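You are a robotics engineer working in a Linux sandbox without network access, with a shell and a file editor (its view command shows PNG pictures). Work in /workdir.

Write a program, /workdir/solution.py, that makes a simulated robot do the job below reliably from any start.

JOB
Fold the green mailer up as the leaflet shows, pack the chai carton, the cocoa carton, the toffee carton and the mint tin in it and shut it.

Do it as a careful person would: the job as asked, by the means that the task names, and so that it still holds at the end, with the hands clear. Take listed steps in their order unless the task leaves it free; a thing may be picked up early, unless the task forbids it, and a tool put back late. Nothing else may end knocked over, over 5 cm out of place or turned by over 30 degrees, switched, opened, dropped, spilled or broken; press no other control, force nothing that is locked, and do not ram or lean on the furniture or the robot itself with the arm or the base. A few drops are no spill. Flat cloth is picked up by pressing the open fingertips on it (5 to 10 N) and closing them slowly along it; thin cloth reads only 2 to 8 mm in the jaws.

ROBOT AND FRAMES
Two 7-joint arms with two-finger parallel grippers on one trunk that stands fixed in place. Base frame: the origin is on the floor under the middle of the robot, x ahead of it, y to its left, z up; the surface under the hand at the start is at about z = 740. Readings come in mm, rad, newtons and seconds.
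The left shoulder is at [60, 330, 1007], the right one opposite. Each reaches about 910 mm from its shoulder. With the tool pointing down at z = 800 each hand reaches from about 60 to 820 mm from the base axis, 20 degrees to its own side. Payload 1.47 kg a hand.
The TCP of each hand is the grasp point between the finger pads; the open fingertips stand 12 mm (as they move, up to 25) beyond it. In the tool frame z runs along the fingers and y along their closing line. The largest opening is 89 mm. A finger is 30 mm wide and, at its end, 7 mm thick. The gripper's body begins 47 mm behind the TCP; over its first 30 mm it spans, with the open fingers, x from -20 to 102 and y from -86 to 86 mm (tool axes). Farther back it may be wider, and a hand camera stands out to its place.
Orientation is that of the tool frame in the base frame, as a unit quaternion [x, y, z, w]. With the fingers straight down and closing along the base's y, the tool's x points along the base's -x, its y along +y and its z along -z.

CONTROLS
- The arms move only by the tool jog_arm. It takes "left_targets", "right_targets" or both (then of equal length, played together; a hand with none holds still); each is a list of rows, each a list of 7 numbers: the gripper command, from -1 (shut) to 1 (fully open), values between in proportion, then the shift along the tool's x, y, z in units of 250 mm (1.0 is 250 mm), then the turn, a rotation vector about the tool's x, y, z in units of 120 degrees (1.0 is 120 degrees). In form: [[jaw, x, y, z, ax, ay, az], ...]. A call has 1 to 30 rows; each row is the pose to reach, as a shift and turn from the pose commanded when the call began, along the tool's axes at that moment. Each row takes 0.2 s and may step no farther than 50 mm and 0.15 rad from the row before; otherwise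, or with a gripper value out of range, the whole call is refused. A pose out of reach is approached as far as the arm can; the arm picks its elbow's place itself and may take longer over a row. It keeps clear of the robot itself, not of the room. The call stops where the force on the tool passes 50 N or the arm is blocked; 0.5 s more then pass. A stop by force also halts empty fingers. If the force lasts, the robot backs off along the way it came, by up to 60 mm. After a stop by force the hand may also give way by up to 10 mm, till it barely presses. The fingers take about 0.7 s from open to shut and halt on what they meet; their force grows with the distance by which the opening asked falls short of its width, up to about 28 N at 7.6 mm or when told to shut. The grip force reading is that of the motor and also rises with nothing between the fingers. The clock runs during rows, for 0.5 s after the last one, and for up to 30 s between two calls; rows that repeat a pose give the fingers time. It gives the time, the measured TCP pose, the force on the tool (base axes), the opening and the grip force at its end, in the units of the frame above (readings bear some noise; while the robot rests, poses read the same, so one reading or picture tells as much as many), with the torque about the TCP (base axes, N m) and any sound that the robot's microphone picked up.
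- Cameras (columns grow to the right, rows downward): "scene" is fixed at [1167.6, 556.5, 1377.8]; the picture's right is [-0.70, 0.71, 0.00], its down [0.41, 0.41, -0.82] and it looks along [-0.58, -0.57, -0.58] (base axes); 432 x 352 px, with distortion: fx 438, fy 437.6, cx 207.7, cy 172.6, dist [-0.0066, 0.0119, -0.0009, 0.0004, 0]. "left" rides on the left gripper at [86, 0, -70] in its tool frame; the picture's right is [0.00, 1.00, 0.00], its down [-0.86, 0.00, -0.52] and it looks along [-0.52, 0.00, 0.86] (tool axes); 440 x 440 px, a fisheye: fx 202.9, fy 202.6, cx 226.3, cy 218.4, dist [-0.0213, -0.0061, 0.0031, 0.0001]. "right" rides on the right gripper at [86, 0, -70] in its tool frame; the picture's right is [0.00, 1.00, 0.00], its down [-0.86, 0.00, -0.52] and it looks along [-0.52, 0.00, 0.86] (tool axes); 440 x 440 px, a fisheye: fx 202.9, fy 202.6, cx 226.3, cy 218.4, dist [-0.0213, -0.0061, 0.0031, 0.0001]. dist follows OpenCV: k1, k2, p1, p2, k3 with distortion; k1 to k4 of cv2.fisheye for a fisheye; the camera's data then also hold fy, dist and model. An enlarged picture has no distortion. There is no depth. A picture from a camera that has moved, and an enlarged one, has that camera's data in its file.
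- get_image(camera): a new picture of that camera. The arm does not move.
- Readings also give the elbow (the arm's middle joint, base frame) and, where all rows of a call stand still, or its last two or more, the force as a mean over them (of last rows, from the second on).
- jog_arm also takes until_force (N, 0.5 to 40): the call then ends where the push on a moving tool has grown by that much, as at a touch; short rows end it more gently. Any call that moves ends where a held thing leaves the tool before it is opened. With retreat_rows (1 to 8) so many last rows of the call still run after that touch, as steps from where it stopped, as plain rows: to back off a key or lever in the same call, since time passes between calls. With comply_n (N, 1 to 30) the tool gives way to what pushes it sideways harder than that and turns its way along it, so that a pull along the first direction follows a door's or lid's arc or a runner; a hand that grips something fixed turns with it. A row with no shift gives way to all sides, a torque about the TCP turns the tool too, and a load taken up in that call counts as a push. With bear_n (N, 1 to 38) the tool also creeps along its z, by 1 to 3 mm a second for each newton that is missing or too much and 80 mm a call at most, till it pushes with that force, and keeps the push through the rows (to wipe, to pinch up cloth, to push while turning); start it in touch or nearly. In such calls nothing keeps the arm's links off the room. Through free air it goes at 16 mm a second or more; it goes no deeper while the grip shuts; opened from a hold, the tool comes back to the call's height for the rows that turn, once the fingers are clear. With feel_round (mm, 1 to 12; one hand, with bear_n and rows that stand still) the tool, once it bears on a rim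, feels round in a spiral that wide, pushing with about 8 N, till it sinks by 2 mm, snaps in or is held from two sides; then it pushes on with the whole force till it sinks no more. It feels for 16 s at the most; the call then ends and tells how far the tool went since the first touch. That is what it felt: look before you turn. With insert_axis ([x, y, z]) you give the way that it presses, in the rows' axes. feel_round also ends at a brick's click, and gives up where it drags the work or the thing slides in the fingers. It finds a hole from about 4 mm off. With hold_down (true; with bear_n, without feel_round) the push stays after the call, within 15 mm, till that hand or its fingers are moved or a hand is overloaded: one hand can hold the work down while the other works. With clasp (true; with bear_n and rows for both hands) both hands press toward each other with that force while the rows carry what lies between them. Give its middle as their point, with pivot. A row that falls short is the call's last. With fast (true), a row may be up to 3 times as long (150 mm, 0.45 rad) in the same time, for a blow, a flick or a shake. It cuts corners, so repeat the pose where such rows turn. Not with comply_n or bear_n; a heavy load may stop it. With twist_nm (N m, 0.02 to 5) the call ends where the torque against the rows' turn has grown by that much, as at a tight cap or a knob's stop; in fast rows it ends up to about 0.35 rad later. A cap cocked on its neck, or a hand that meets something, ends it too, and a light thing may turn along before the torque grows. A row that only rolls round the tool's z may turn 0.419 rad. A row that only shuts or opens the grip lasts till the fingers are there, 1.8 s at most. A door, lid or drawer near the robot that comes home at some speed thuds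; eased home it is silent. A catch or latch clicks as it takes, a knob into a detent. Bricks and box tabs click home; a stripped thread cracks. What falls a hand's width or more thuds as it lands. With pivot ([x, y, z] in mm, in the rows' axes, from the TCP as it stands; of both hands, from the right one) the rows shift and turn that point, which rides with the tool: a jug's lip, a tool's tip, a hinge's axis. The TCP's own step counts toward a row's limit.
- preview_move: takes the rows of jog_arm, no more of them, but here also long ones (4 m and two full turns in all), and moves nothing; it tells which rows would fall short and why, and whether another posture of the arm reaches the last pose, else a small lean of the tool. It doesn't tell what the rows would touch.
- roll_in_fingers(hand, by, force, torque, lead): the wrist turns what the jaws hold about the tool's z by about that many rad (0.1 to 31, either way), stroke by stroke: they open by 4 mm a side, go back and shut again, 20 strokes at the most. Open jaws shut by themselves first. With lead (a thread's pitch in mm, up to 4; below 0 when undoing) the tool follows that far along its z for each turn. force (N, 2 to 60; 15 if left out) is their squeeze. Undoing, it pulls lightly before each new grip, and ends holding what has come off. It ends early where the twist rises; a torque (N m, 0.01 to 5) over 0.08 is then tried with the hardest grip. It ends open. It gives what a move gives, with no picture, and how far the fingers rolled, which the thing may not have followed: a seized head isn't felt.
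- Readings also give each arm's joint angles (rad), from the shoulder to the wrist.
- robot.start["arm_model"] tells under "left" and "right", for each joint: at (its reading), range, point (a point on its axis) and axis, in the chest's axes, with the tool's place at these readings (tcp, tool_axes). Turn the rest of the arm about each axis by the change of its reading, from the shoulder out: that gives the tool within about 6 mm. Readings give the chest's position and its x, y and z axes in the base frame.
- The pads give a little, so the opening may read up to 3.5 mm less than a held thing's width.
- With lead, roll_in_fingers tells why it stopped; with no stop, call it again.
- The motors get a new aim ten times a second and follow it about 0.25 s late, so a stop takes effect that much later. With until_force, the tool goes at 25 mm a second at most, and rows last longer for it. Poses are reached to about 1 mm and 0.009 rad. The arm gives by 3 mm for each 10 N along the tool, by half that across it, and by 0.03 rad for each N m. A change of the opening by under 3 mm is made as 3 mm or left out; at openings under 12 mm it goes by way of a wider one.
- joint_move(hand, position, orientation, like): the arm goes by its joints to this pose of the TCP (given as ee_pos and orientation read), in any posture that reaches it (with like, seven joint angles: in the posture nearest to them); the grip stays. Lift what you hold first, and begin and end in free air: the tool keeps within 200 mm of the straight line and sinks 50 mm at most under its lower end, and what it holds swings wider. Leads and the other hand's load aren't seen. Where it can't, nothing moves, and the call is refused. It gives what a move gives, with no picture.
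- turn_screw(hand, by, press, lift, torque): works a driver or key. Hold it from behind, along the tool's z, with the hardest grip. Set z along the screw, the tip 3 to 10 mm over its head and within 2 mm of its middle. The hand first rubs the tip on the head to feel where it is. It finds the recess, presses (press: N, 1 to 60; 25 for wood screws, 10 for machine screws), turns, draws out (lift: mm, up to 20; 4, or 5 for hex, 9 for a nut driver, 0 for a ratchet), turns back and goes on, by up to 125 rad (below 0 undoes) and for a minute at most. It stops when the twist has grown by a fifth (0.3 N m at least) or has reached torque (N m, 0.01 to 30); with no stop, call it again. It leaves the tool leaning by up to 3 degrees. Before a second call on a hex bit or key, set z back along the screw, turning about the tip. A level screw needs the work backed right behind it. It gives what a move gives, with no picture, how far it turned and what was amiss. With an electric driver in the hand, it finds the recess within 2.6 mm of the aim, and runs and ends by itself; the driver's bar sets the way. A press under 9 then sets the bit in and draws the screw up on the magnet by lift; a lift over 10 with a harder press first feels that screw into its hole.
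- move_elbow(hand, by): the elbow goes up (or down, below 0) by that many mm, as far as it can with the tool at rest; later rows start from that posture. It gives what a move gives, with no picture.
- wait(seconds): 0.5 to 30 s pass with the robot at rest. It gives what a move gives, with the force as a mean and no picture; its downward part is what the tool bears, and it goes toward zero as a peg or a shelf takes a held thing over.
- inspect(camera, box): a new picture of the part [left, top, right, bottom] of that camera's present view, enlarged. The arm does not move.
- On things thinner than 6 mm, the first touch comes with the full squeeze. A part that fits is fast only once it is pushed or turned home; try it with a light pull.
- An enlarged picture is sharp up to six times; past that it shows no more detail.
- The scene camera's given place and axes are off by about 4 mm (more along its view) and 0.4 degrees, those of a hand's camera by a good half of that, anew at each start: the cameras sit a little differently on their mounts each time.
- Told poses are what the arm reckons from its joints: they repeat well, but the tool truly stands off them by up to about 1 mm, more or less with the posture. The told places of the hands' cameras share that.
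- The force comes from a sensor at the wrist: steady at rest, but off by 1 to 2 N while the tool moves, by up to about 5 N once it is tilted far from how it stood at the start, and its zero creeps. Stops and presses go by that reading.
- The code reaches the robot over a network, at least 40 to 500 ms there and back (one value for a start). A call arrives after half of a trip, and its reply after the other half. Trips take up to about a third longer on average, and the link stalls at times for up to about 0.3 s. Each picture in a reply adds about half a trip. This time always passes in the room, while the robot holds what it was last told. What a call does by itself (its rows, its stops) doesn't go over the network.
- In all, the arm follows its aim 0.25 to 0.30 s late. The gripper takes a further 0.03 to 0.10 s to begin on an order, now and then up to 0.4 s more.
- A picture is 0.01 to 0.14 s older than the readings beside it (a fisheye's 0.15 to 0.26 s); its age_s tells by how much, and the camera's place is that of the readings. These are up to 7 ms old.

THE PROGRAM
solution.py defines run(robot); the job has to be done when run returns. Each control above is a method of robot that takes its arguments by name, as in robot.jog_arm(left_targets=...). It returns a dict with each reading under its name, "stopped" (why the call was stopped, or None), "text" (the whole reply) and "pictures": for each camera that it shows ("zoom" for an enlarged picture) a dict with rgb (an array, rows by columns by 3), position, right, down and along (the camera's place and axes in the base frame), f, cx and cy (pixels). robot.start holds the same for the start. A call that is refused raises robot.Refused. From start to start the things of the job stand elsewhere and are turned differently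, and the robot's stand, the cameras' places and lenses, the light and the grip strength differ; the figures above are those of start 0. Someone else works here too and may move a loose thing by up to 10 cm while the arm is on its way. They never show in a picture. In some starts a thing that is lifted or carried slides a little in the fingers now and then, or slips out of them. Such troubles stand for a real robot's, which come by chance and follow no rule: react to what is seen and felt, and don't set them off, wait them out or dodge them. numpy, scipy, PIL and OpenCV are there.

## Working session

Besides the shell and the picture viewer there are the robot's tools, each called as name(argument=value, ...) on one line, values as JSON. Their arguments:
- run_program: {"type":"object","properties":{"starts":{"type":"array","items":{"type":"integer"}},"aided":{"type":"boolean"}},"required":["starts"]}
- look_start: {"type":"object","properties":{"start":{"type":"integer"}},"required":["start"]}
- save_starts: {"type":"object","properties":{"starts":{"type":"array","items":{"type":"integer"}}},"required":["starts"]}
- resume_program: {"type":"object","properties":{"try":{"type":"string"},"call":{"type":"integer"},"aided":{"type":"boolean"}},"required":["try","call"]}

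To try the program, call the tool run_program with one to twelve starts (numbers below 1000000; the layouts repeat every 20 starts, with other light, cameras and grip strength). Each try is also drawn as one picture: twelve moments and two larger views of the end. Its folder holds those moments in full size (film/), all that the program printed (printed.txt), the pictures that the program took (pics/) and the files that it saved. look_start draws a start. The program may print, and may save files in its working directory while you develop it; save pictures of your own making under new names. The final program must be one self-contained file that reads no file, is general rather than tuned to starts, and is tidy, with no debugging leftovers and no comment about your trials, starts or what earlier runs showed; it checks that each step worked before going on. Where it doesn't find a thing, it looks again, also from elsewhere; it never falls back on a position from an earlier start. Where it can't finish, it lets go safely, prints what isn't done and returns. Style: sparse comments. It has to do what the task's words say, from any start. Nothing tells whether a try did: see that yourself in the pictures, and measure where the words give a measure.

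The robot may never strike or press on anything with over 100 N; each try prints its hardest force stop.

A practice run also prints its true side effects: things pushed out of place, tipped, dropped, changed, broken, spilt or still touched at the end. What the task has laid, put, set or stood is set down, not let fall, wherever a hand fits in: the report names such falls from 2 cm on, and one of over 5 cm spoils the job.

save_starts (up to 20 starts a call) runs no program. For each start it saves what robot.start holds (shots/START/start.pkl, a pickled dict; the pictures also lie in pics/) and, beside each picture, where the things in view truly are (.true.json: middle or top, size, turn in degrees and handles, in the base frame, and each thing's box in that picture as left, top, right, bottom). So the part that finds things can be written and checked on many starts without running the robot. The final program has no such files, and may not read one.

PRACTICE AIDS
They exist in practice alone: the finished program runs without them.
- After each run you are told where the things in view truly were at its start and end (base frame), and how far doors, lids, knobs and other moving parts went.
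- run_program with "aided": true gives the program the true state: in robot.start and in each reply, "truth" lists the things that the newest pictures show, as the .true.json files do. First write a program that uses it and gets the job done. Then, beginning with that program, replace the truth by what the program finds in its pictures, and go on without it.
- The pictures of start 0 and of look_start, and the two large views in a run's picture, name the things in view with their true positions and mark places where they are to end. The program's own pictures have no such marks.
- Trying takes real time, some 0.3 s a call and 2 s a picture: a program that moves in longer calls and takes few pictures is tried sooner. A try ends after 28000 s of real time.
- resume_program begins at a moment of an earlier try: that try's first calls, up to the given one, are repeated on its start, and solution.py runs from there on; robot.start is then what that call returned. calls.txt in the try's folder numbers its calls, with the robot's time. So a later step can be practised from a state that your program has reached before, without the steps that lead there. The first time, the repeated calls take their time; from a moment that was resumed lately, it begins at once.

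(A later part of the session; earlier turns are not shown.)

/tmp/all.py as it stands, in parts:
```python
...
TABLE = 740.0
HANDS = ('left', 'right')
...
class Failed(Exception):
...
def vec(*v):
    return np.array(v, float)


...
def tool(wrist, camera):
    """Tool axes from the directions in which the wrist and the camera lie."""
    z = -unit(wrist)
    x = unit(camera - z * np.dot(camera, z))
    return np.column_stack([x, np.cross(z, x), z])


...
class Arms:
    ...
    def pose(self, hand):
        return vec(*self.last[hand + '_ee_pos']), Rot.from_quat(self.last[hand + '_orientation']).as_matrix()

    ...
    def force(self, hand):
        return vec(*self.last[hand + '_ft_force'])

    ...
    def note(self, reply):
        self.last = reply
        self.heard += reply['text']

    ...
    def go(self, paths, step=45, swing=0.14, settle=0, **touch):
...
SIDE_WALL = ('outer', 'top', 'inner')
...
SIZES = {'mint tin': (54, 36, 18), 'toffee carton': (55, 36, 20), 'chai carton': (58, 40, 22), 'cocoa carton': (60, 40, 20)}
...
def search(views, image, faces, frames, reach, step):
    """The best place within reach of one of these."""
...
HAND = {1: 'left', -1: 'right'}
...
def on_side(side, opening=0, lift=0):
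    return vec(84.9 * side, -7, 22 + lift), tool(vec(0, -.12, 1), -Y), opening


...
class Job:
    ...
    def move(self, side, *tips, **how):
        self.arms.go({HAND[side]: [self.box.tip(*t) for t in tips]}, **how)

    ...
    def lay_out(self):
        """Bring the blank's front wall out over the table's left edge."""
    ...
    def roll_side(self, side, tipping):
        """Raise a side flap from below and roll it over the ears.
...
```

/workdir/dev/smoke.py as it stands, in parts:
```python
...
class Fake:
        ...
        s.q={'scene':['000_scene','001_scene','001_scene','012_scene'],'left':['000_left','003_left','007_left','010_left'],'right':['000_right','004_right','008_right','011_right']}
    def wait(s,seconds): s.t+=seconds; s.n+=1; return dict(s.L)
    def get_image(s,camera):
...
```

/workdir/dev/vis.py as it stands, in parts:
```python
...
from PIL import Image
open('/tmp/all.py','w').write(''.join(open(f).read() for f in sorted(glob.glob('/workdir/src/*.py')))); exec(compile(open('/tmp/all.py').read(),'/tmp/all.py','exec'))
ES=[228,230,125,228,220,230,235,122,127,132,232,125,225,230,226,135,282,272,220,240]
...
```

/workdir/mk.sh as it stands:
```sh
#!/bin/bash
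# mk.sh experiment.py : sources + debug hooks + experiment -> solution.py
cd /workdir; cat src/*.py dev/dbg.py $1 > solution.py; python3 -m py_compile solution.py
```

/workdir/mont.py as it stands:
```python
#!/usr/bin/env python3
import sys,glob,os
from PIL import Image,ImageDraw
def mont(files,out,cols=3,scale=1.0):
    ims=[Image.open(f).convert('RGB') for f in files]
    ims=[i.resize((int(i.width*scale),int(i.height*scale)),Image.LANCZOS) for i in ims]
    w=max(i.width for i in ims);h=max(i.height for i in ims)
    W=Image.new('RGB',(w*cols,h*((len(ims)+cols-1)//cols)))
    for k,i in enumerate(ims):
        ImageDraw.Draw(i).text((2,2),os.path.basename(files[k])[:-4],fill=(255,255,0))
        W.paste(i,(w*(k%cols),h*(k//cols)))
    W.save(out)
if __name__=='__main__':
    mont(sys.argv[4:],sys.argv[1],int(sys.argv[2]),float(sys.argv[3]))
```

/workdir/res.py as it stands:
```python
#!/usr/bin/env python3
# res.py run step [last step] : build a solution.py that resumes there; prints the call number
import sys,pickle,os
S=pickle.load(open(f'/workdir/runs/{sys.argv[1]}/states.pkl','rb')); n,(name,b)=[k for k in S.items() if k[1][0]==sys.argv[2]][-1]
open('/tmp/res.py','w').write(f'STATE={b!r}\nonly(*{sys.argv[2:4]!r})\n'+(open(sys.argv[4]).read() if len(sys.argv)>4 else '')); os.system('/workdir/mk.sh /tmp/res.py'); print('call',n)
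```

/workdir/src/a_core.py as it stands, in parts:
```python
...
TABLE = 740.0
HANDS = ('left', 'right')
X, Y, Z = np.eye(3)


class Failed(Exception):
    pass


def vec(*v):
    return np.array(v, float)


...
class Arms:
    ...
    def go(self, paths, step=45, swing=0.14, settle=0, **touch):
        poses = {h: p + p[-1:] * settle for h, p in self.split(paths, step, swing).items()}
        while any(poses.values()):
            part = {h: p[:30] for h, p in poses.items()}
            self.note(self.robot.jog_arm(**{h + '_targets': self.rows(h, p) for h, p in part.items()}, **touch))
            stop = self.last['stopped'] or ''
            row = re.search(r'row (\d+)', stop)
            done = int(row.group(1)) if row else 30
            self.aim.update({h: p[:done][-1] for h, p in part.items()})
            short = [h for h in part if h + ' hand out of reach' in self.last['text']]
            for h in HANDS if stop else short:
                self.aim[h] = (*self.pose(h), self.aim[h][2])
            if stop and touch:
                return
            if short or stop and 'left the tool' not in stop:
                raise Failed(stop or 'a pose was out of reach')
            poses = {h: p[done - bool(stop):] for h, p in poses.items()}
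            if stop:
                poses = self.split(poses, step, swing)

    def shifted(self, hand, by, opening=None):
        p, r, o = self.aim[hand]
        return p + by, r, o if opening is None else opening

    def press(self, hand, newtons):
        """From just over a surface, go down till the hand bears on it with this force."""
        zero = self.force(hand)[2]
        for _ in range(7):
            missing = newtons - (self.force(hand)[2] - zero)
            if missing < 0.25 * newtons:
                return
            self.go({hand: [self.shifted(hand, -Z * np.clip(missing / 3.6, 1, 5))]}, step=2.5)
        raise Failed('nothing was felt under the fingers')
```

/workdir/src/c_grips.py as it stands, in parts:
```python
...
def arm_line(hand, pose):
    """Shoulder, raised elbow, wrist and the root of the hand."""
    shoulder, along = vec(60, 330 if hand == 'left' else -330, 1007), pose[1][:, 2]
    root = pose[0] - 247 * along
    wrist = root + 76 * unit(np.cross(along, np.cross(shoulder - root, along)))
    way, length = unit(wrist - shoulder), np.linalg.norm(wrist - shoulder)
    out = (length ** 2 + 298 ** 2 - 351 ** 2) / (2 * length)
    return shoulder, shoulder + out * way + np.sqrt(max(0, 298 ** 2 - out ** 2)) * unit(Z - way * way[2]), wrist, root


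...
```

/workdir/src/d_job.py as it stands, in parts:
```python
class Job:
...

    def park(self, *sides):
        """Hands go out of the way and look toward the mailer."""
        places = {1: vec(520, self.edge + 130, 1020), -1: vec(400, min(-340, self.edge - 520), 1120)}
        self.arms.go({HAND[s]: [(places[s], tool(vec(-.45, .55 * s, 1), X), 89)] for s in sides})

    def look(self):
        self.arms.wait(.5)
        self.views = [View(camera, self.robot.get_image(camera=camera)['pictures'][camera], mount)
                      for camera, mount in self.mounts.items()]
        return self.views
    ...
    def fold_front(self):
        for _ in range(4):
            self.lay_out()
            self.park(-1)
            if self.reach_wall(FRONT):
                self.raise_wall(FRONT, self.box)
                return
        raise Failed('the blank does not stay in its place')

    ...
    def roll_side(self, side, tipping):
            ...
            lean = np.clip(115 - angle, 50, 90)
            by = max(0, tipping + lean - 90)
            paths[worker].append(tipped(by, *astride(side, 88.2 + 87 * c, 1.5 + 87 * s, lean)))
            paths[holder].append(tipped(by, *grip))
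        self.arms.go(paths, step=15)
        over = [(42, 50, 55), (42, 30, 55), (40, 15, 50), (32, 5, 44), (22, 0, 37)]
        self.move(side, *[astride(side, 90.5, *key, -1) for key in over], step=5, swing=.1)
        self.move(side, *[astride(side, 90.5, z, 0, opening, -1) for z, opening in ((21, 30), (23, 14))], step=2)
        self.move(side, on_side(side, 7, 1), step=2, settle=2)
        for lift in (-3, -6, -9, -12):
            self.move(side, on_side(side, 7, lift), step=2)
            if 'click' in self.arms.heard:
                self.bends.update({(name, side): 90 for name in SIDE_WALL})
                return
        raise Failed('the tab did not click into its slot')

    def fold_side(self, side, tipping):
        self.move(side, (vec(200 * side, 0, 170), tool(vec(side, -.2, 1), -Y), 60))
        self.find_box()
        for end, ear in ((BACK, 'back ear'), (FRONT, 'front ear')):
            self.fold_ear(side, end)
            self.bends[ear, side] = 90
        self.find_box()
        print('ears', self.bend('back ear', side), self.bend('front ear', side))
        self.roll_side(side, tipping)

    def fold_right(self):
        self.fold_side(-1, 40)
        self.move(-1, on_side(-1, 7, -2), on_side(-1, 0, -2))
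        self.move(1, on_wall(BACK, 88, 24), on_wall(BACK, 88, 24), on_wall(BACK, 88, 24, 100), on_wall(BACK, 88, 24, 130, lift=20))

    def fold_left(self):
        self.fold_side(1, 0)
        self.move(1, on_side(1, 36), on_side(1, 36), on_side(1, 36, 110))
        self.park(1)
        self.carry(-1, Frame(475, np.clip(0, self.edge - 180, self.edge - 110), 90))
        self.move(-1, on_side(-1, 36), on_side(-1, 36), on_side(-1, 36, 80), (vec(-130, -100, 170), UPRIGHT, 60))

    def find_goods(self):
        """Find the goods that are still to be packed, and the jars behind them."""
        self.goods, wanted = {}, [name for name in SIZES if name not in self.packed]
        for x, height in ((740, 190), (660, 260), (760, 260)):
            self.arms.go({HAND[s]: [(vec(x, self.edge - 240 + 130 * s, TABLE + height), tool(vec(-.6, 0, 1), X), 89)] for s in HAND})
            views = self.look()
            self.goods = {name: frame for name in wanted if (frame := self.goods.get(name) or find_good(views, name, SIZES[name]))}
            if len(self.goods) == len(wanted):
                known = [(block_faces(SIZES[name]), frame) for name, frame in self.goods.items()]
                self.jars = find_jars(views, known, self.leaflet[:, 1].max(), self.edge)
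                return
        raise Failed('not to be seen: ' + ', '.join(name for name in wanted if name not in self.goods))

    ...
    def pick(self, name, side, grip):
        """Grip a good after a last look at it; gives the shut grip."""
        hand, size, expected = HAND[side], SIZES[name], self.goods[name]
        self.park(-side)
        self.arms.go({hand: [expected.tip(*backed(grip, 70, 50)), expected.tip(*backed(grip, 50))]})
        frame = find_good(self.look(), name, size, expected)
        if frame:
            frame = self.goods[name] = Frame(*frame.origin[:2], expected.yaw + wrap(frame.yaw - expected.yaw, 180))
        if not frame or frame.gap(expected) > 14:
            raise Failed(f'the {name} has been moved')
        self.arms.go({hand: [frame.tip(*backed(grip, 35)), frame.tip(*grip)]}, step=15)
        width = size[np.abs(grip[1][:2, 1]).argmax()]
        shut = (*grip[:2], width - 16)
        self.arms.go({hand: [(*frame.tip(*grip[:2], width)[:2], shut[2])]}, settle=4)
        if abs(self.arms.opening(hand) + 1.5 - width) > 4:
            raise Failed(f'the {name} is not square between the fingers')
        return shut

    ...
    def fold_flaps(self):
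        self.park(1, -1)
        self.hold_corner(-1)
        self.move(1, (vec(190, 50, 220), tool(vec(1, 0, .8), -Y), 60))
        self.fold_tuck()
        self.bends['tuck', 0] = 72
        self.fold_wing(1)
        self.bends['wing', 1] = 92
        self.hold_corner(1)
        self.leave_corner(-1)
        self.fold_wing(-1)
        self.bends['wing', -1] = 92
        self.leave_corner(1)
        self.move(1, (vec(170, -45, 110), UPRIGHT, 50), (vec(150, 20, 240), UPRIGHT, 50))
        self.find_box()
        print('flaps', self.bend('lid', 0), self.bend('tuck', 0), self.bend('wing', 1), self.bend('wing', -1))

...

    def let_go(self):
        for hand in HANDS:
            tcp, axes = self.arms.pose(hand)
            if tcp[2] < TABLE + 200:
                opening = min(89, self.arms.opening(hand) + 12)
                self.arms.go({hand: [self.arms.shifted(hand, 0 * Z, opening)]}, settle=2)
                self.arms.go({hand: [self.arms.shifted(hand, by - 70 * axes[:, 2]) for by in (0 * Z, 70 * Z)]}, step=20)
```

```bash
cd /workdir && ls runs/025_start46/film; python3 mont.py pics/m.png 4 1 $(ls runs/025_start46/pics/*scene.png | tail -4) $(ls runs/025_start40/pics/*scene.png | tail -8); tail -3 runs/025_start46/calls.txt; ls runs/025_start46; sed -n '/STEP fold_right/,$p' runs/025_start53/log.txt | cut -c1-200;  sed -n '/STEP fold_right/,/STEP pack/p' runs/025_start40/log.txt | cut -c1-200 | grep -v -E "SEE|BEND"
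```

```text
00_0s.png
01_7s.png
02_13s.png
03_30s.png
04_40s.png
05_57s.png
06_65s.png
07_84s.png
08_93s.png
09_109s.png
10_125s.png
11_145s.png
93 140.2 s jog_arm
94 142.4 s jog_arm
95 144.7 s jog_arm
calls.txt
film
film.png
log.txt
pics
printed.txt
solution.py
states.pkl
STEP fold_right #64 t98
#65 t100 |R -200,-0,170 o60 |   
#66 t101 |R -200,0,169 o60 |   
  SEE #69 box 479,152,89 s0.55 err -0.2,-0.3,-0.7 gap 2.1 1.2s
#70 t105 |R -125,82,25 o0 F-0,0,1 |   
#71 t109 |R -53,24,23 o0 F-0,-1,0 | lbe=159  
#72 t113 |   
#73 t116 |R -175,-10,86 o0 |   
#74 t118 |R -120,-91,12 o0 |   
#75 t122 |R -54,-23,8 o0 F0,1,1 | M 1,-2,2 91 t0 lbe=90 lfe=156  
#76 t125 | fw=86  
#77 t128 |R -174,-25,85 o0 |   
#78 t129 |   
  SEE #81 box 480,152,90 s0.57 err -0.2,-0.8,-0.2 gap 1.3 1.9s
  BEND ('back ear', -1) 95
  BEND ('front ear', -1) 90
ears 95 90
#82 t133 |R -267,-7,188 o55 |   
#83 t136 |L 99,51,35 o3 |R -268,-7,189 o55 F0,-0,1 | M 21,-0,56 90 t40 bw=85  
#84 t138 |R -161,-7,108 o55 |   
#85 t144 |L 76,52,33 o3 F3,0,-1 |R -80,-8,64 o56 F-2,-0,1 | M 4,-2,2 91 t1 lfe=90 liw=12 low=90 lwt=33  
#86 t148 |L 74,51,33 o3 F-1,-1,-1 |R -71,-7,23 o37 F1,0,2 | M 1,-1,2 91 t1 liw=50 lwt=93  
#87 t150 |R -82,-6,22 o17 F2,1,-1 T8,-12,17 | liw=91 lwt=78  
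#88 t151 |L 74,51,34 o3 F-0,-2,0 T-4,18,-6 |R -84,-7,22 o10 F0,1,-0 T5,8,22 | liw=111 lwt=69  
#89 t152 |R F-1,3,5 T1,9,24 |   
#90 t153 |R F-2,4,10 T-4,7,27 |   
#91 t154 |R -84,-8,21 o10 F-3,6,15 T6,11,29 | liw=109  
#92 t155 |R F-3,8,19 T19,14,32 | lwt=72  
FAILED the tab did not click into its slot
END 480,152,90 s0.57 err -2.2,-1.8,-1.2 E228 M 2,-2,2 91 t1 mint -135,-239,9 24 t0 toff -296,-363,10 -173 t0 chai -17,-338,11 -131 t0 coco -318,-192,10 -156 t0 bw=85 fw=84 lbe=90 lfe=90 liw=108 low=90
Not done: locking the right wall, locking the left wall, packing the goods, folding the lid's flaps, shutting the lid (the tab did not click into its slot).
#94 t157 |L 73,53,33 o15 F-0,-0,-1 |R -83,-10,21 o10 F-1,5,17 T23,9,15 | M 2,-4,2 90 t0 liw=106  
#95 t159 |L 132,53,141 o15 F-0,0,-1 | bw=89 lwt=76  
#96 t161 |R -83,-10,21 o22 | liw=103  
#97 t163 |R -85,-15,149 o22 |   
STEP fold_right #86 t124
#87 t126 |R -200,1,171 o60 | row=-2  
#88 t127 |R -200,-0,170 o60 |   
#92 t132 |R -126,82,25 o0 |   
#93 t137 |R -54,23,23 o0 F-0,-1,-0 | lbe=156  
#94 t141 |   
#95 t144 |R -176,-10,86 o0 |   ['the right forearm leant on something, up to 10 N']
#96 t145 |R -121,-91,12 o0 F0,-1,0 |   
#97 t149 |R -54,-23,8 o0 F-1,0,-0 | fw=85 lbe=88 lfe=159  
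#98 t153 |   
#99 t156 |R -175,-25,85 o0 F0,-1,0 |   
#100 t157 |   
ears 125 105
#104 t161 |R -269,-7,189 o55 F1,-0,-0 |   
#105 t164 |L 98,52,37 o3 F-2,-1,3 T-5,-53,-21 | M 18,1,55 90 t40 bw=84  
#106 t166 |R -161,-7,108 o55 |   
#107 t172 |L 75,52,34 o3 F2,-0,2 T2,-31,3 |R -80,-8,64 o56 F-2,-1,2 | M 2,-0,2 91 t0 lbe=90 lfe=90 liw=12 low=90 lwt=30  
#108 t176 |L 73,52,34 o3 F-1,-1,2 T1,-35,-9 |R -72,-7,23 o37 F1,-0,1 | M -1,1,2 90 t0 liw=51 lwt=93  
#109 t178 |L 71,52,34 o3 F-3,-2,3 |R -84,-7,22 o17 F2,0,-1 T10,-17,-1 | liw=90 lwt=79  
#110 t180 |L 72,52,33 o3 F-1,-1,2 T2,-34,-10 |R -85,-7,22 o9 F1,-0,-1 | liw=110 lwt=70  
#111 t181 |R F-2,1,5 |   
#112 t182 |R -84,-8,21 o10 F-3,2,8 | liw=101 lwt=79  
#113 t183 |R -84,-8,19 o10 F-2,1,9 |   ['heard: click']
#114 t184 |R -86,-7,19 o10 F0,-1,-1 |   
#115 t186 |L 183,55,124 o24 F-0,-1,2 T6,-32,-11 | bw=90 fw=88  
END 480,156,90 s0.60 err 0.9,0.7,-0.0 E231 M -1,1,2 90 t0 mint -313,-393,9 -69 t0 toff -202,-338,10 98 t0 chai -109,-339,11 -152 t0 coco -297,-273,10 -87 t0 bw=90 fw=88 lbe=90 lfe=90 liw=101 low=90 lw
STEP fold_left #116 t186
#117 t189 |L 199,0,170 o60 F-0,-1,2 T2,-22,-6 |   
#118 t190 |   
#122 t194 |L 126,83,26 o0 F-0,-1,2 T4,-31,-14 |   
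#123 t198 |L 54,24,23 o0 F0,-1,-0 | rbe=158  
#124 t202 |   
#125 t205 |L 175,-10,86 o0 F-0,-1,2 T2,-22,-6 |   
#126 t206 |L 120,-91,12 o0 F-0,-1,2 T7,-25,-9 |   
#127 t210 |L 54,-22,9 o0 | rbe=90 rfe=160  
#128 t214 |   
#129 t217 |L 175,-25,85 o0 F-0,-0,2 T5,-23,-7 |   
#130 t218 |   
ears 90 90
#134 t221 |L 267,-6,189 o55 F-1,-1,2 T1,-30,-8 | rfe=91  
#135 t222 |L 267,-7,190 o55 F-0,-1,2 T2,-24,-8 |   
#136 t224 |L 173,-6,-77 o55 F-1,-1,3 T-1,-52,-17 |   
#137 t230 |L 80,-7,64 o56 F2,-1,3 T2,-23,-3 |R -86,-9,19 o10 F-3,-0,-0 | riw=11 row=90 rwt=33  
#138 t233 |L 71,-7,23 o37 F1,-0,2 |R -85,-9,19 o10 F-1,-0,-0 | riw=44 rwt=99  
#139 t235 |L 82,-7,23 o19 F-3,0,0 T-0,24,-4 |R -84,-9,19 o10 F3,-1,-0 | riw=83 rwt=84  
#140 t236 |L 85,-7,23 o10 |R -85,-9,19 o10 F0,-1,-0 | riw=109 rwt=71  
#141 t238 |L 85,-7,22 o10 F1,2,8 | riw=104 rwt=76  
#142 t239 |L 85,-7,21 o10 F1,2,11 | riw=100 rwt=81  ['heard: click']
#143 t240 |L 85,-6,132 o36 |   
#144 t242 |L 200,-45,270 o88 F-0,-1,1 |   
#145 t245 |R -189,-6,19 o10 | M -105,3,2 90 t0   
#146 t247 |R -131,-100,170 o60 F-0,-1,-1 |   
END 475,51,90 s0.00 err 0.0,0.8,0.0 E231 M -1,-0,1 90 t0 mint -208,-398,9 -69 t0 toff -97,-343,10 98 t0 chai -4,-344,11 -152 t0 coco -192,-278,10 -87 t0 bw=90 fw=89 lbe=90 lfe=89 liw=100 low=90 lwt=79
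STEP pack #147 t247
```

View /workdir/pics/m.png

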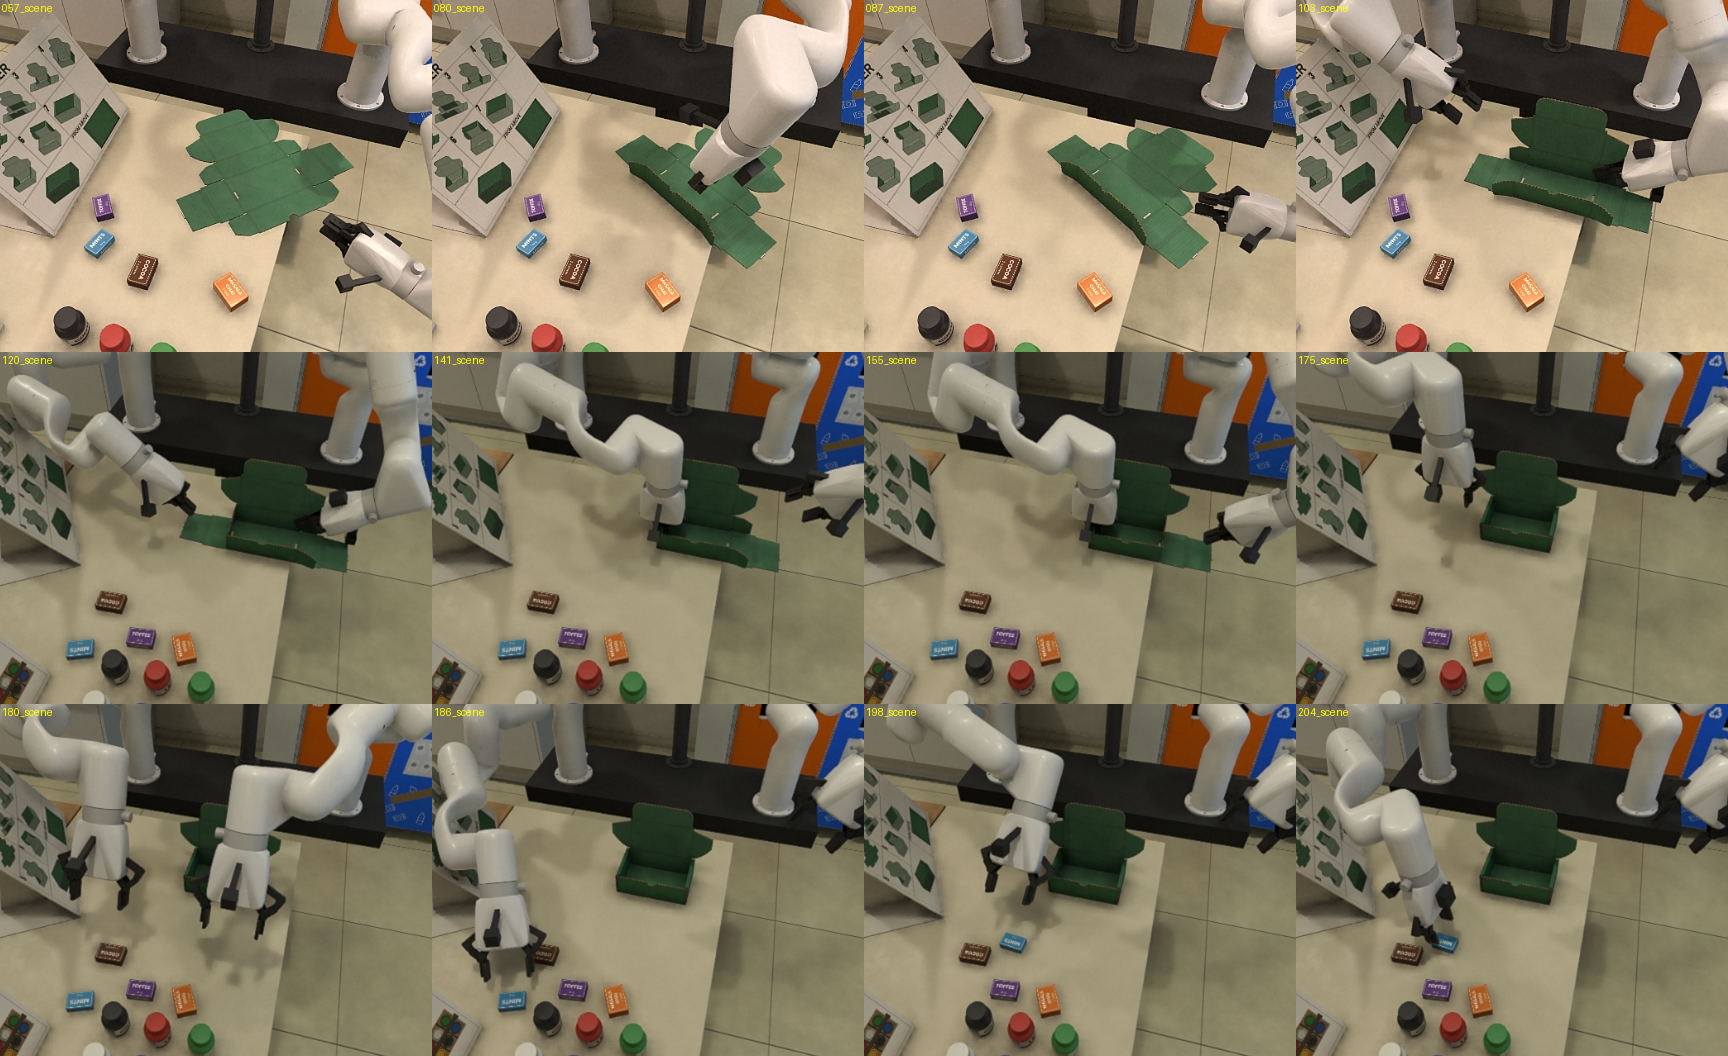

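```bash
cd /workdir
cat > ed.py <<'E'
import glob
def rep(a,b,count=1):
    hits=[f for f in glob.glob('/workdir/src/*.py') if a in open(f).read()]
    assert len(hits)==1,(a,hits)
    s=open(hits[0]).read(); assert count==0 or s.count(a)==count,(a,s.count(a)); open(hits[0],'w').write(s.replace(a,b))
def redef(name,text):
    import re
    for f in glob.glob('/workdir/src/*.py'):
        s=open(f).read(); m=re.search(r'^( {0,4})def %s\(.*?(?=^ {0,%d}\S|\Z)'%(name,4 if re.search(r'^    def %s\('%name,s,re.M) else 0),s,re.M|re.S)
        if m:
            tail=m.group(0)[len(m.group(0).rstrip('\n')):]; open(f,'w').write(s[:m.start()]+(text.strip('\n')+tail if text else '')+s[m.end():]); return
    raise KeyError(name)
E
python3 - <<'E'
from ed import *
redef('park','''
    def park(self, *sides):
        """Hands go out of the way and look toward the mailer."""
        places = {1: vec(560, self.edge + 130, 1020), -1: vec(560, min(-330, self.edge - 500), 1110)}
        with suppress(OutOfReach):
            self.arms.go({HAND[s]: [(places[s], tool(vec(-.15, .45 * s, 1), X), 89)] for s in sides})
        for side in sides:
            self.arms.straighten(HAND[side])
''')
rep('''    def shifted(self''','''    def straighten(self, hand):
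        """Bring a drifted elbow back over the arm; the hand has to be in free air."""
        (tcp, axes, _), inward = self.aim[hand], -np.sign(SHOULDERS[hand][1])
        x, y, _ = tcp - 247 * axes[:, 2] - SHOULDERS[hand]
        like = [float(inward * np.arctan2(y, x)), 0, 0, 1.8, 0, 1.4, 0]
        if np.abs(np.subtract(self.last[hand + '_joint angles'], like)[[0, 2]]).max() > .2:
            self.note(self.robot.joint_move(hand=hand, position=tcp.tolist(), orientation=Rot.from_matrix(axes).as_quat().tolist(),
                                            like=like))

    def shifted(self''')
rep("HANDS = ('left', 'right')\n","HANDS = ('left', 'right')\nSHOULDERS = {'left': np.array([60, 330, 1007]), 'right': np.array([60, -330, 1007])}\n")
rep("vec(60, 330 if hand == 'left' else -330, 1007)","SHOULDERS[hand]")
rep('''class Failed(Exception):
    pass
''','''class Failed(Exception):
    pass


class OutOfReach(Failed):
    pass
''')
rep('''            if short or stop and 'left the tool' not in stop:
                raise Failed(stop or 'a pose was out of reach')
''','''            if stop and 'left the tool' not in stop:
                raise Failed(stop)
            if short:
                raise OutOfReach('a pose was out of reach')
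''')
rep('''        self.move(side, on_side(side, 7, 1), step=2, settle=2)
        for lift in (-3, -6, -9, -12):
            self.move(side, on_side(side, 7, lift), step=2)
            if 'click' in self.arms.heard:
                self.bends.update({(name, side): 90 for name in SIDE_WALL})
                return
        raise Failed('the tab did not click into its slot')
''','''        self.bends.update({(name, side): 90 for name in SIDE_WALL})

    def seat_tab(self, side):
        """Squeeze the rolled wall and stroke it downward till its tab clicks."""
        for opening in (8, 7, 8.5, 5):
            self.move(side, on_side(side, opening, 1), step=2, settle=2)
            for lift in range(-3, -22, -3):
                self.move(side, on_side(side, opening, lift), step=2)
                if 'click' in self.arms.heard:
                    return
                if self.arms.force(HAND[side])[2] > 26:
                    break
            self.arms.ease(HAND[side], 14)
            self.move(side, on_side(side, 14, 1), step=3)
        raise Failed('the tab did not click into its slot')
''')
rep('''    def press(self, hand, newtons)''','''    def ease(self, hand, opening):
        """Stop pushing, then move the fingers."""
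        self.go({hand: [(*self.pose(hand), self.aim[hand][2]), (*self.pose(hand), opening)]}, settle=2)

    def press(self, hand, newtons)''')
rep('''        self.roll_side(side, tipping)
''','''        self.roll_side(side, tipping)
        self.seat_tab(side)
''')
rep("        self.move(-1, on_side(-1, 7, -2), on_side(-1, 0, -2))\n","        self.arms.ease('right', 0)\n")
rep("        self.move(1, on_side(1, 36), on_side(1, 36), on_side(1, 36, 110))\n","        self.arms.ease('left', 36)\n        self.move(1, on_side(1, 36, 110))\n")
redef('let_go','''
    def let_go(self):
        for hand in HANDS:
            if self.arms.pose(hand)[0][2] < TABLE + 200:
                with suppress(Failed):
                    if self.arms.opening(hand) > max(30, self.arms.aim[hand][2] + 5):
                        self.arms.go({hand: [self.arms.shifted(hand, -110 * Z)]}, step=4, until_force=4)
                with suppress(Failed):
                    self.arms.ease(hand, min(89, self.arms.opening(hand) + 12))
                    back = -70 * self.arms.aim[hand][1][:, 2]
                    self.arms.go({hand: [self.arms.shifted(hand, back + up * Z) for up in (0, 70)]}, step=20)
''')
rep('''        self.goods, wanted = {}, [name for name in SIZES if name not in self.packed]
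''','''        self.goods, wanted = {}, [name for name in SIZES if name not in self.packed]
        self.park(1, -1)
''')
rep('''        self.park(-side)
''','''        self.park(1, -1)
''')
rep('''            self.lay_out()
            self.park(-1)
''','''            self.lay_out()
            self.park(1, -1)
''')
E
sed -i 's/    def wait(s,seconds)/    def joint_move(s,**k): return dict(s.L)\n    def wait(s,seconds)/' dev/smoke.py; python3 dev/smoke.py | tail -2; echo JOINTS=1 > /tmp/none.py; ./mk.sh /tmp/none.py
```

```text
The mailer is folded, packed and shut.
calls 243 time 497.29999999999984 pics 111
```

run_program(starts=[46,51,53,56], aided=true)

```text
start 46: the program ran to its end; ended at 228 s after 130 calls; force stops 0; side effects: none; picture: runs/026_start46/film.png
truly, at the start (base frame, mm): green mailer middle [487.0, 80.0, 741.0], turned 138.0 degrees; chai carton middle [740.0, 167.0, 751.0], turned 54.0 degrees; green mailer inside top [484.0, 77.0, 743.0], turned 138.0 degrees; cocoa carton middle [757.0, -4.0, 750.0], turned 4.0 degrees; toffee carton middle [649.0, -152.0, 750.0], turned -141.0 degrees; mint tin middle [730.0, -114.0, 749.0], turned 166.0 degrees; leaflet middle [546.0, -329.0, 873.0], turned -174.0 degrees; green mailer right front ear middle [461.0, 211.0, 741.0], turned to -0.0 degrees (shut 90.0, open 0.0); green mailer right wall top middle [376.0, 181.0, 741.0], turned to -0.0 degrees (shut 90.0, open 0.0); green mailer right outer wall middle [400.0, 159.0, 741.0], turned to -0.0 degrees (shut 90.0, open 0.0); green mailer right inner wall middle [353.0, 202.0, 741.0], turned to -0.0 degrees (shut 90.0, open 0.0); green mailer left lid wing middle [452.0, -104.0, 741.0], turned to 0.0 degrees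 (shut 90.0, open 0.0); green mailer front wall middle [541.0, 140.0, 741.0], turned to 0.0 degrees (shut 90.0, open 0.0); green mailer left back ear middle [513.0, -50.0, 741.0], turned to 0.0 degrees (shut 90.0, open 0.0); green mailer left inner wall middle [621.0, -41.0, 741.0], turned to -0.0 degrees (shut 90.0, open 0.0); green mailer right back ear middle [354.0, 94.0, 741.0], turned to 0.0 degrees (shut 90.0, open 0.0)
truly, at the end (base frame, mm): green mailer middle [478.0, 193.0, 741.0], turned 89.0 degrees; chai carton middle [740.0, 167.0, 751.0], turned 54.0 degrees; green mailer inside top [474.0, 193.0, 743.0], turned 89.0 degrees; cocoa carton middle [757.0, -4.0, 750.0], turned 4.0 degrees; toffee carton middle [649.0, -152.0, 750.0], turned -141.0 degrees; mint tin middle [730.0, -114.0, 749.0], turned 166.0 degrees; green mailer right lid wing middle [406.0, 293.0, 847.0], turned to 0.0 degrees (shut 90.0, open 0.0); green mailer tuck flap middle [390.0, 195.0, 921.0], turned to -0.0 degrees (shut 90.0, open 0.0); green mailer lid middle [405.0, 194.0, 847.0], turned to 0.6 degrees (shut 90.0, open 0.0); green mailer right back ear middle [423.0, 302.0, 768.0], turned to -1.0 degrees (shut 90.0, open 0.0); green mailer left inner wall middle [476.0, 57.0, 819.0], turned to 22.0 degrees (shut 90.0, open 0.0); green mailer left lid wing middle [403.0, 96.0, 847.0], turned to 0.2 degrees (shut 90.0, open 0.0); green mailer right outer wall middle [480.0, 311.0, 742.0], turned to 0.1 degrees (shut 90.0, open 0.0); green mailer left wall top middle [476.0, 67.0, 790.0], turned to 1.4 degrees (shut 90.0, open 0.0); green mailer right wall top middle [481.0, 343.0, 742.0], turned to 0.8 degrees (shut 90.0, open 0.0); green mailer right front ear middle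 [540.0, 299.0, 768.0], turned to -12.9 degrees (shut 90.0, open 0.0)
truly, parts that move: green mailer right front ear turns from 90 (shut) to 0 (open) degrees: -0 at the start, -27.8 to 0.1 on the way, -12.9 at the end; green mailer right wall top turns from 90 (shut) to 0 (open) degrees: -0 at the start, -1.4 to 3.4 on the way, 0.8 at the end; green mailer right outer wall turns from 90 (shut) to 0 (open) degrees: -0 at the start, -4.3 to 3.3 on the way, 0.1 at the end; green mailer right inner wall turns from 90 (shut) to 0 (open) degrees: -0 at the start, -1 to -0 on the way, -1 at the end; green mailer left lid wing turns from 90 (shut) to 0 (open) degrees: 0 at the start, 0 to 0.2 on the way, 0.2 at the end; green mailer front wall turns from 90 (shut) to 0 (open) degrees: 0 at the start, -0.1 to 148.3 on the way, 83.3 at the end; green mailer left back ear turns from 90 (shut) to 0 (open) degrees: 0 at the start, -1.3 to 161 on the way, 92.3 at the end; green mailer left inner wall turns from 90 (shut) to 0 (open) degrees: -0 at the start, -1 to 43.3 on the way, 22 at the end

start 51: the program ran to its end; ended at 511 s after 267 calls; force stops 0; side effects: toffee pack broken; picture: runs/026_start51/film.png
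truly, at the start (base frame, mm): green mailer middle [519.0, 27.0, 741.0], turned -176.0 degrees; chai carton middle [895.0, 85.0, 751.0], turned -79.0 degrees; green mailer inside top [519.0, 23.0, 743.0], turned -176.0 degrees; cocoa carton middle [817.0, 12.0, 750.0], turned 172.0 degrees; toffee carton middle [723.0, -213.0, 750.0], turned -119.0 degrees; mint tin middle [707.0, -91.0, 749.0], turned -19.0 degrees; green mailer tuck flap middle [536.0, -207.0, 741.0], turned to -0.0 degrees (shut 90.0, open 0.0); leaflet middle [582.0, -430.0, 873.0], turned 179.0 degrees; green mailer lid middle [530.0, -132.0, 741.0], turned to -0.0 degrees (shut 90.0, open 0.0); green mailer right front ear middle [406.0, 98.0, 741.0], turned to -0.0 degrees (shut 90.0, open 0.0); green mailer right lid wing middle [433.0, -140.0, 741.0], turned to 0.0 degrees (shut 90.0, open 0.0); green mailer front wall middle [513.0, 107.0, 741.0], turned to 0.0 degrees (shut 90.0, open 0.0); green mailer left lid wing middle [628.0, -126.0, 741.0], turned to 0.0 degrees (shut 90.0, open 0.0); green mailer back wall middle [525.0, -54.0, 741.0], turned to -0.0 degrees (shut 90.0, open 0.0); green mailer right outer wall middle [402.0, 18.0, 741.0], turned to -0.0 degrees (shut 90.0, open 0.0); green mailer right wall top middle [369.0, 16.0, 741.0], turned to -0.0 degrees (shut 90.0, open 0.0)
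truly, at the end (base frame, mm): green mailer middle [475.0, -2.0, 741.0], turned 90.0 degrees; chai carton middle [895.0, 85.0, 751.0], turned -79.0 degrees; green mailer inside top [471.0, -2.0, 743.0], turned 90.0 degrees; cocoa carton middle [817.0, 12.0, 750.0], turned 172.0 degrees; toffee carton middle [722.0, -211.0, 750.0], turned -122.0 degrees; mint tin middle [477.0, 26.0, 752.0], turned 0.0 degrees; cardamom pot middle [900.0, 5.0, 777.0], turned -171.0 degrees; coffee pot middle [900.0, -165.0, 777.0], turned -180.0 degrees; tea pot middle [900.0, -80.0, 777.0], turned 171.0 degrees; leaflet middle [582.0, -430.0, 873.0], turned 179.0 degrees; ginger pot middle [980.0, 5.0, 777.0], turned 171.0 degrees; sugar pot middle [980.0, -165.0, 777.0], turned -180.0 degrees; green mailer front wall middle [526.0, -2.0, 770.0], turned to 89.3 degrees (shut 90.0, open 0.0); milk powder pot middle [980.0, -80.0, 777.0], turned -171.0 degrees; green mailer tuck flap middle [423.0, -2.0, 925.0], turned to -0.0 degrees (shut 90.0, open 0.0); green mailer right front ear middle [504.0, 83.0, 769.0], turned to 89.4 degrees (shut 90.0, open 0.0)
truly, parts that move: green mailer tuck flap turns from 90 (shut) to 0 (open) degrees: -0 at the start, -0 to -0 on the way, -0 at the end; green mailer lid turns from 90 (shut) to 0 (open) degrees: -0 at the start, -0 to 0.7 on the way, 0.4 at the end; green mailer right front ear turns from 90 (shut) to 0 (open) degrees: -0 at the start, -27.8 to 162.1 on the way, 89.4 at the end; green mailer right lid wing turns from 90 (shut) to 0 (open) degrees: 0 at the start, 0 to 0.2 on the way, 0.2 at the end; green mailer front wall turns from 90 (shut) to 0 (open) degrees: 0 at the start, 0 to 148.5 on the way, 89.3 at the end; green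 mailer left lid wing turns from 90 (shut) to 0 (open) degrees: 0 at the start, 0 to 0.2 on the way, 0.2 at the end; green mailer back wall turns from 90 (shut) to 0 (open) degrees: -0 at the start, -0 to 136.3 on the way, 89.6 at the end; green mailer right outer wall turns from 90 (shut) to 0 (open) degrees: -0 at the start, -4 to 90.5 on the way, 89.6 at the end

start 53: the program ran to its end; ended at 475 s after 310 calls; force stops 0; side effects: toffee pack broken; picture: runs/026_start53/film.png
truly, at the start (base frame, mm): green mailer middle [500.0, 158.0, 741.0], turned -178.0 degrees; chai carton middle [818.0, 134.0, 751.0], turned -131.0 degrees; green mailer inside top [500.0, 154.0, 743.0], turned -178.0 degrees; cocoa carton middle [671.0, -167.0, 750.0], turned -156.0 degrees; toffee carton middle [842.0, -145.0, 750.0], turned -173.0 degrees; mint tin middle [718.0, 16.0, 749.0], turned 24.0 degrees; green mailer front wall middle [497.0, 238.0, 741.0], turned to -0.0 degrees (shut 90.0, open 0.0); green mailer right front ear middle [389.0, 233.0, 741.0], turned to -0.0 degrees (shut 90.0, open 0.0); green mailer right outer wall middle [383.0, 153.0, 741.0], turned to -0.0 degrees (shut 90.0, open 0.0); green mailer tuck flap middle [510.0, -76.0, 741.0], turned to -0.0 degrees (shut 90.0, open 0.0); green mailer right wall top middle [350.0, 152.0, 741.0], turned to -0.0 degrees (shut 90.0, open 0.0); green mailer left front ear middle [604.0, 242.0, 741.0], turned to -0.0 degrees (shut 90.0, open 0.0); green mailer right inner wall middle [319.0, 150.0, 741.0], turned to -0.0 degrees (shut 90.0, open 0.0); green mailer right lid wing middle [409.0, -6.0, 741.0], turned to 0.0 degrees (shut 90.0, open 0.0); green mailer back wall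 middle [503.0, 78.0, 741.0], turned to -0.0 degrees (shut 90.0, open 0.0); green mailer lid middle [507.0, -1.0, 741.0], turned to -0.0 degrees (shut 90.0, open 0.0)
truly, at the end (base frame, mm): green mailer middle [476.0, 49.0, 741.0], turned 91.0 degrees; chai carton middle [818.0, 134.0, 751.0], turned -131.0 degrees; green mailer inside top [472.0, 49.0, 743.0], turned 91.0 degrees; cocoa carton middle [671.0, -167.0, 750.0], turned -156.0 degrees; toffee carton middle [833.0, -145.0, 750.0], turned -173.0 degrees; mint tin middle [477.0, 75.0, 752.0], turned 0.0 degrees; coffee pot middle [900.0, -65.0, 777.0], turned 180.0 degrees; tea pot middle [900.0, 20.0, 777.0], turned 171.0 degrees; sugar pot middle [980.0, -65.0, 777.0], turned 180.0 degrees; leaflet middle [597.0, -337.0, 873.0], turned 177.0 degrees; milk powder pot middle [980.0, 20.0, 777.0], turned -171.0 degrees; green mailer right lid wing middle [423.0, 147.0, 850.0], turned to 0.2 degrees (shut 90.0, open 0.0); cardamom pot middle [900.0, 105.0, 777.0], turned -171.0 degrees; green mailer right wall top middle [475.0, 135.0, 800.0], turned to 80.5 degrees (shut 90.0, open 0.0); green mailer right front ear middle [504.0, 135.0, 769.0], turned to 89.4 degrees (shut 90.0, open 0.0); green mailer left wall top middle [477.0, -36.0, 800.0], turned to 79.9 degrees (shut 90.0, open 0.0)
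truly, parts that move: green mailer front wall turns from 90 (shut) to 0 (open) degrees: -0 at the start, -0 to 148.6 on the way, 89.2 at the end; green mailer right front ear turns from 90 (shut) to 0 (open) degrees: -0 at the start, -27.9 to 161.1 on the way, 89.4 at the end; green mailer right outer wall turns from 90 (shut) to 0 (open) degrees: -0 at the start, -4.3 to 90.5 on the way, 89.6 at the end; green mailer tuck flap turns from 90 (shut) to 0 (open) degrees: -0 at the start, -0 to -0 on the way, -0 at the end; green mailer right wall top turns from 90 (shut) to 0 (open) degrees: -0 at the start, -1.4 to 99.3 on the way, 80.5 at the end; green mailer left front ear turns from 90 (shut) to 0 (open) degrees: -0 at the start, -27.9 to 156.3 on the way, 89.4 at the end; green mailer right inner wall turns from 90 (shut) to 0 (open) degrees: -0 at the start, -1 to 105.1 on the way, 98.6 at the end; green mailer right lid wing turns from 90 (shut) to 0 (open) degrees: 0 at the start, 0 to 0.2 on the way, 0.2 at the end

start 56: the program ran to its end; ended at 392 s after 212 calls; force stops 0; side effects: none; picture: runs/026_start56/film.png
truly, at the start (base frame, mm): green mailer middle [623.0, 38.0, 741.0], turned 101.0 degrees; chai carton middle [850.0, 76.0, 751.0], turned 135.0 degrees; green mailer inside top [619.0, 37.0, 743.0], turned 101.0 degrees; cocoa carton middle [792.0, -52.0, 750.0], turned -126.0 degrees; toffee carton middle [923.0, 232.0, 750.0], turned -65.0 degrees; mint tin middle [859.0, -184.0, 749.0], turned 154.0 degrees; green mailer left lid wing middle [485.0, -89.0, 741.0], turned to 0.0 degrees (shut 90.0, open 0.0); leaflet middle [588.0, -276.0, 873.0], turned 177.0 degrees; green mailer left back ear middle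 [566.0, -83.0, 741.0], turned to 0.0 degrees (shut 90.0, open 0.0); green mailer tuck flap middle [392.0, -7.0, 741.0], turned to -0.0 degrees (shut 90.0, open 0.0); green mailer lid middle [466.0, 7.0, 741.0], turned to -0.0 degrees (shut 90.0, open 0.0); green mailer back wall middle [543.0, 22.0, 741.0], turned to -0.0 degrees (shut 90.0, open 0.0); green mailer left outer wall middle [645.0, -78.0, 741.0], turned to -0.0 degrees (shut 90.0, open 0.0); green mailer left wall top middle [651.0, -110.0, 741.0], turned to -0.0 degrees (shut 90.0, open 0.0); green mailer left inner wall middle [657.0, -140.0, 741.0], turned to -0.0 degrees (shut 90.0, open 0.0); green mailer right lid wing middle [447.0, 103.0, 741.0], turned to 0.0 degrees (shut 90.0, open 0.0)
truly, at the end (base frame, mm): green mailer middle [474.0, 100.0, 741.0], turned 90.0 degrees; chai carton middle [850.0, 76.0, 751.0], turned 135.0 degrees; green mailer inside top [470.0, 100.0, 743.0], turned 90.0 degrees; cocoa carton middle [792.0, -52.0, 750.0], turned -126.0 degrees; toffee carton middle [923.0, 232.0, 750.0], turned -65.0 degrees; mint tin middle [630.0, -31.0, 749.0], turned -159.0 degrees; leaflet middle [588.0, -276.0, 873.0], turned 177.0 degrees; green mailer right wall top middle [474.0, 185.0, 800.0], turned to 80.4 degrees (shut 90.0, open 0.0); green mailer front wall middle [526.0, 100.0, 770.0], turned to 89.2 degrees (shut 90.0, open 0.0); green mailer right inner wall middle [474.0, 182.0, 772.0], turned to 98.7 degrees (shut 90.0, open 0.0); green mailer right outer wall middle [474.0, 189.0, 771.0], turned to 89.6 degrees (shut 90.0, open 0.0); green mailer right lid wing middle [421.0, 198.0, 850.0], turned to 0.3 degrees (shut 90.0, open 0.0); green mailer tuck flap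 middle [421.0, 100.0, 925.0], turned to -0.0 degrees (shut 90.0, open 0.0); cardamom pot middle [950.0, 155.0, 777.0], turned -171.0 degrees; green mailer lid middle [422.0, 100.0, 849.0], turned to 0.4 degrees (shut 90.0, open 0.0); green mailer left wall top middle [474.0, 15.0, 800.0], turned to 80.6 degrees (shut 90.0, open 0.0)
truly, parts that move: green mailer left lid wing turns from 90 (shut) to 0 (open) degrees: 0 at the start, 0 to 0.4 on the way, 0.4 at the end; green mailer left back ear turns from 90 (shut) to 0 (open) degrees: 0 at the start, -1.4 to 156.5 on the way, 89.5 at the end; green mailer tuck flap turns from 90 (shut) to 0 (open) degrees: -0 at the start, -0 to -0 on the way, -0 at the end; green mailer lid turns from 90 (shut) to 0 (open) degrees: -0 at the start, -0 to 0.7 on the way, 0.4 at the end; green mailer back wall turns from 90 (shut) to 0 (open) degrees: -0 at the start, -0.2 to 136.3 on the way, 89.4 at the end; green mailer left outer wall turns from 90 (shut) to 0 (open) degrees: -0 at the start, -0.3 to 90.5 on the way, 89.6 at the end; green mailer left wall top turns from 90 (shut) to 0 (open) degrees: -0 at the start, -0 to 94.1 on the way, 80.6 at the end; green mailer left inner wall turns from 90 (shut) to 0 (open) degrees: -0 at the start, -0 to 109.7 on the way, 98.6 at the end
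```

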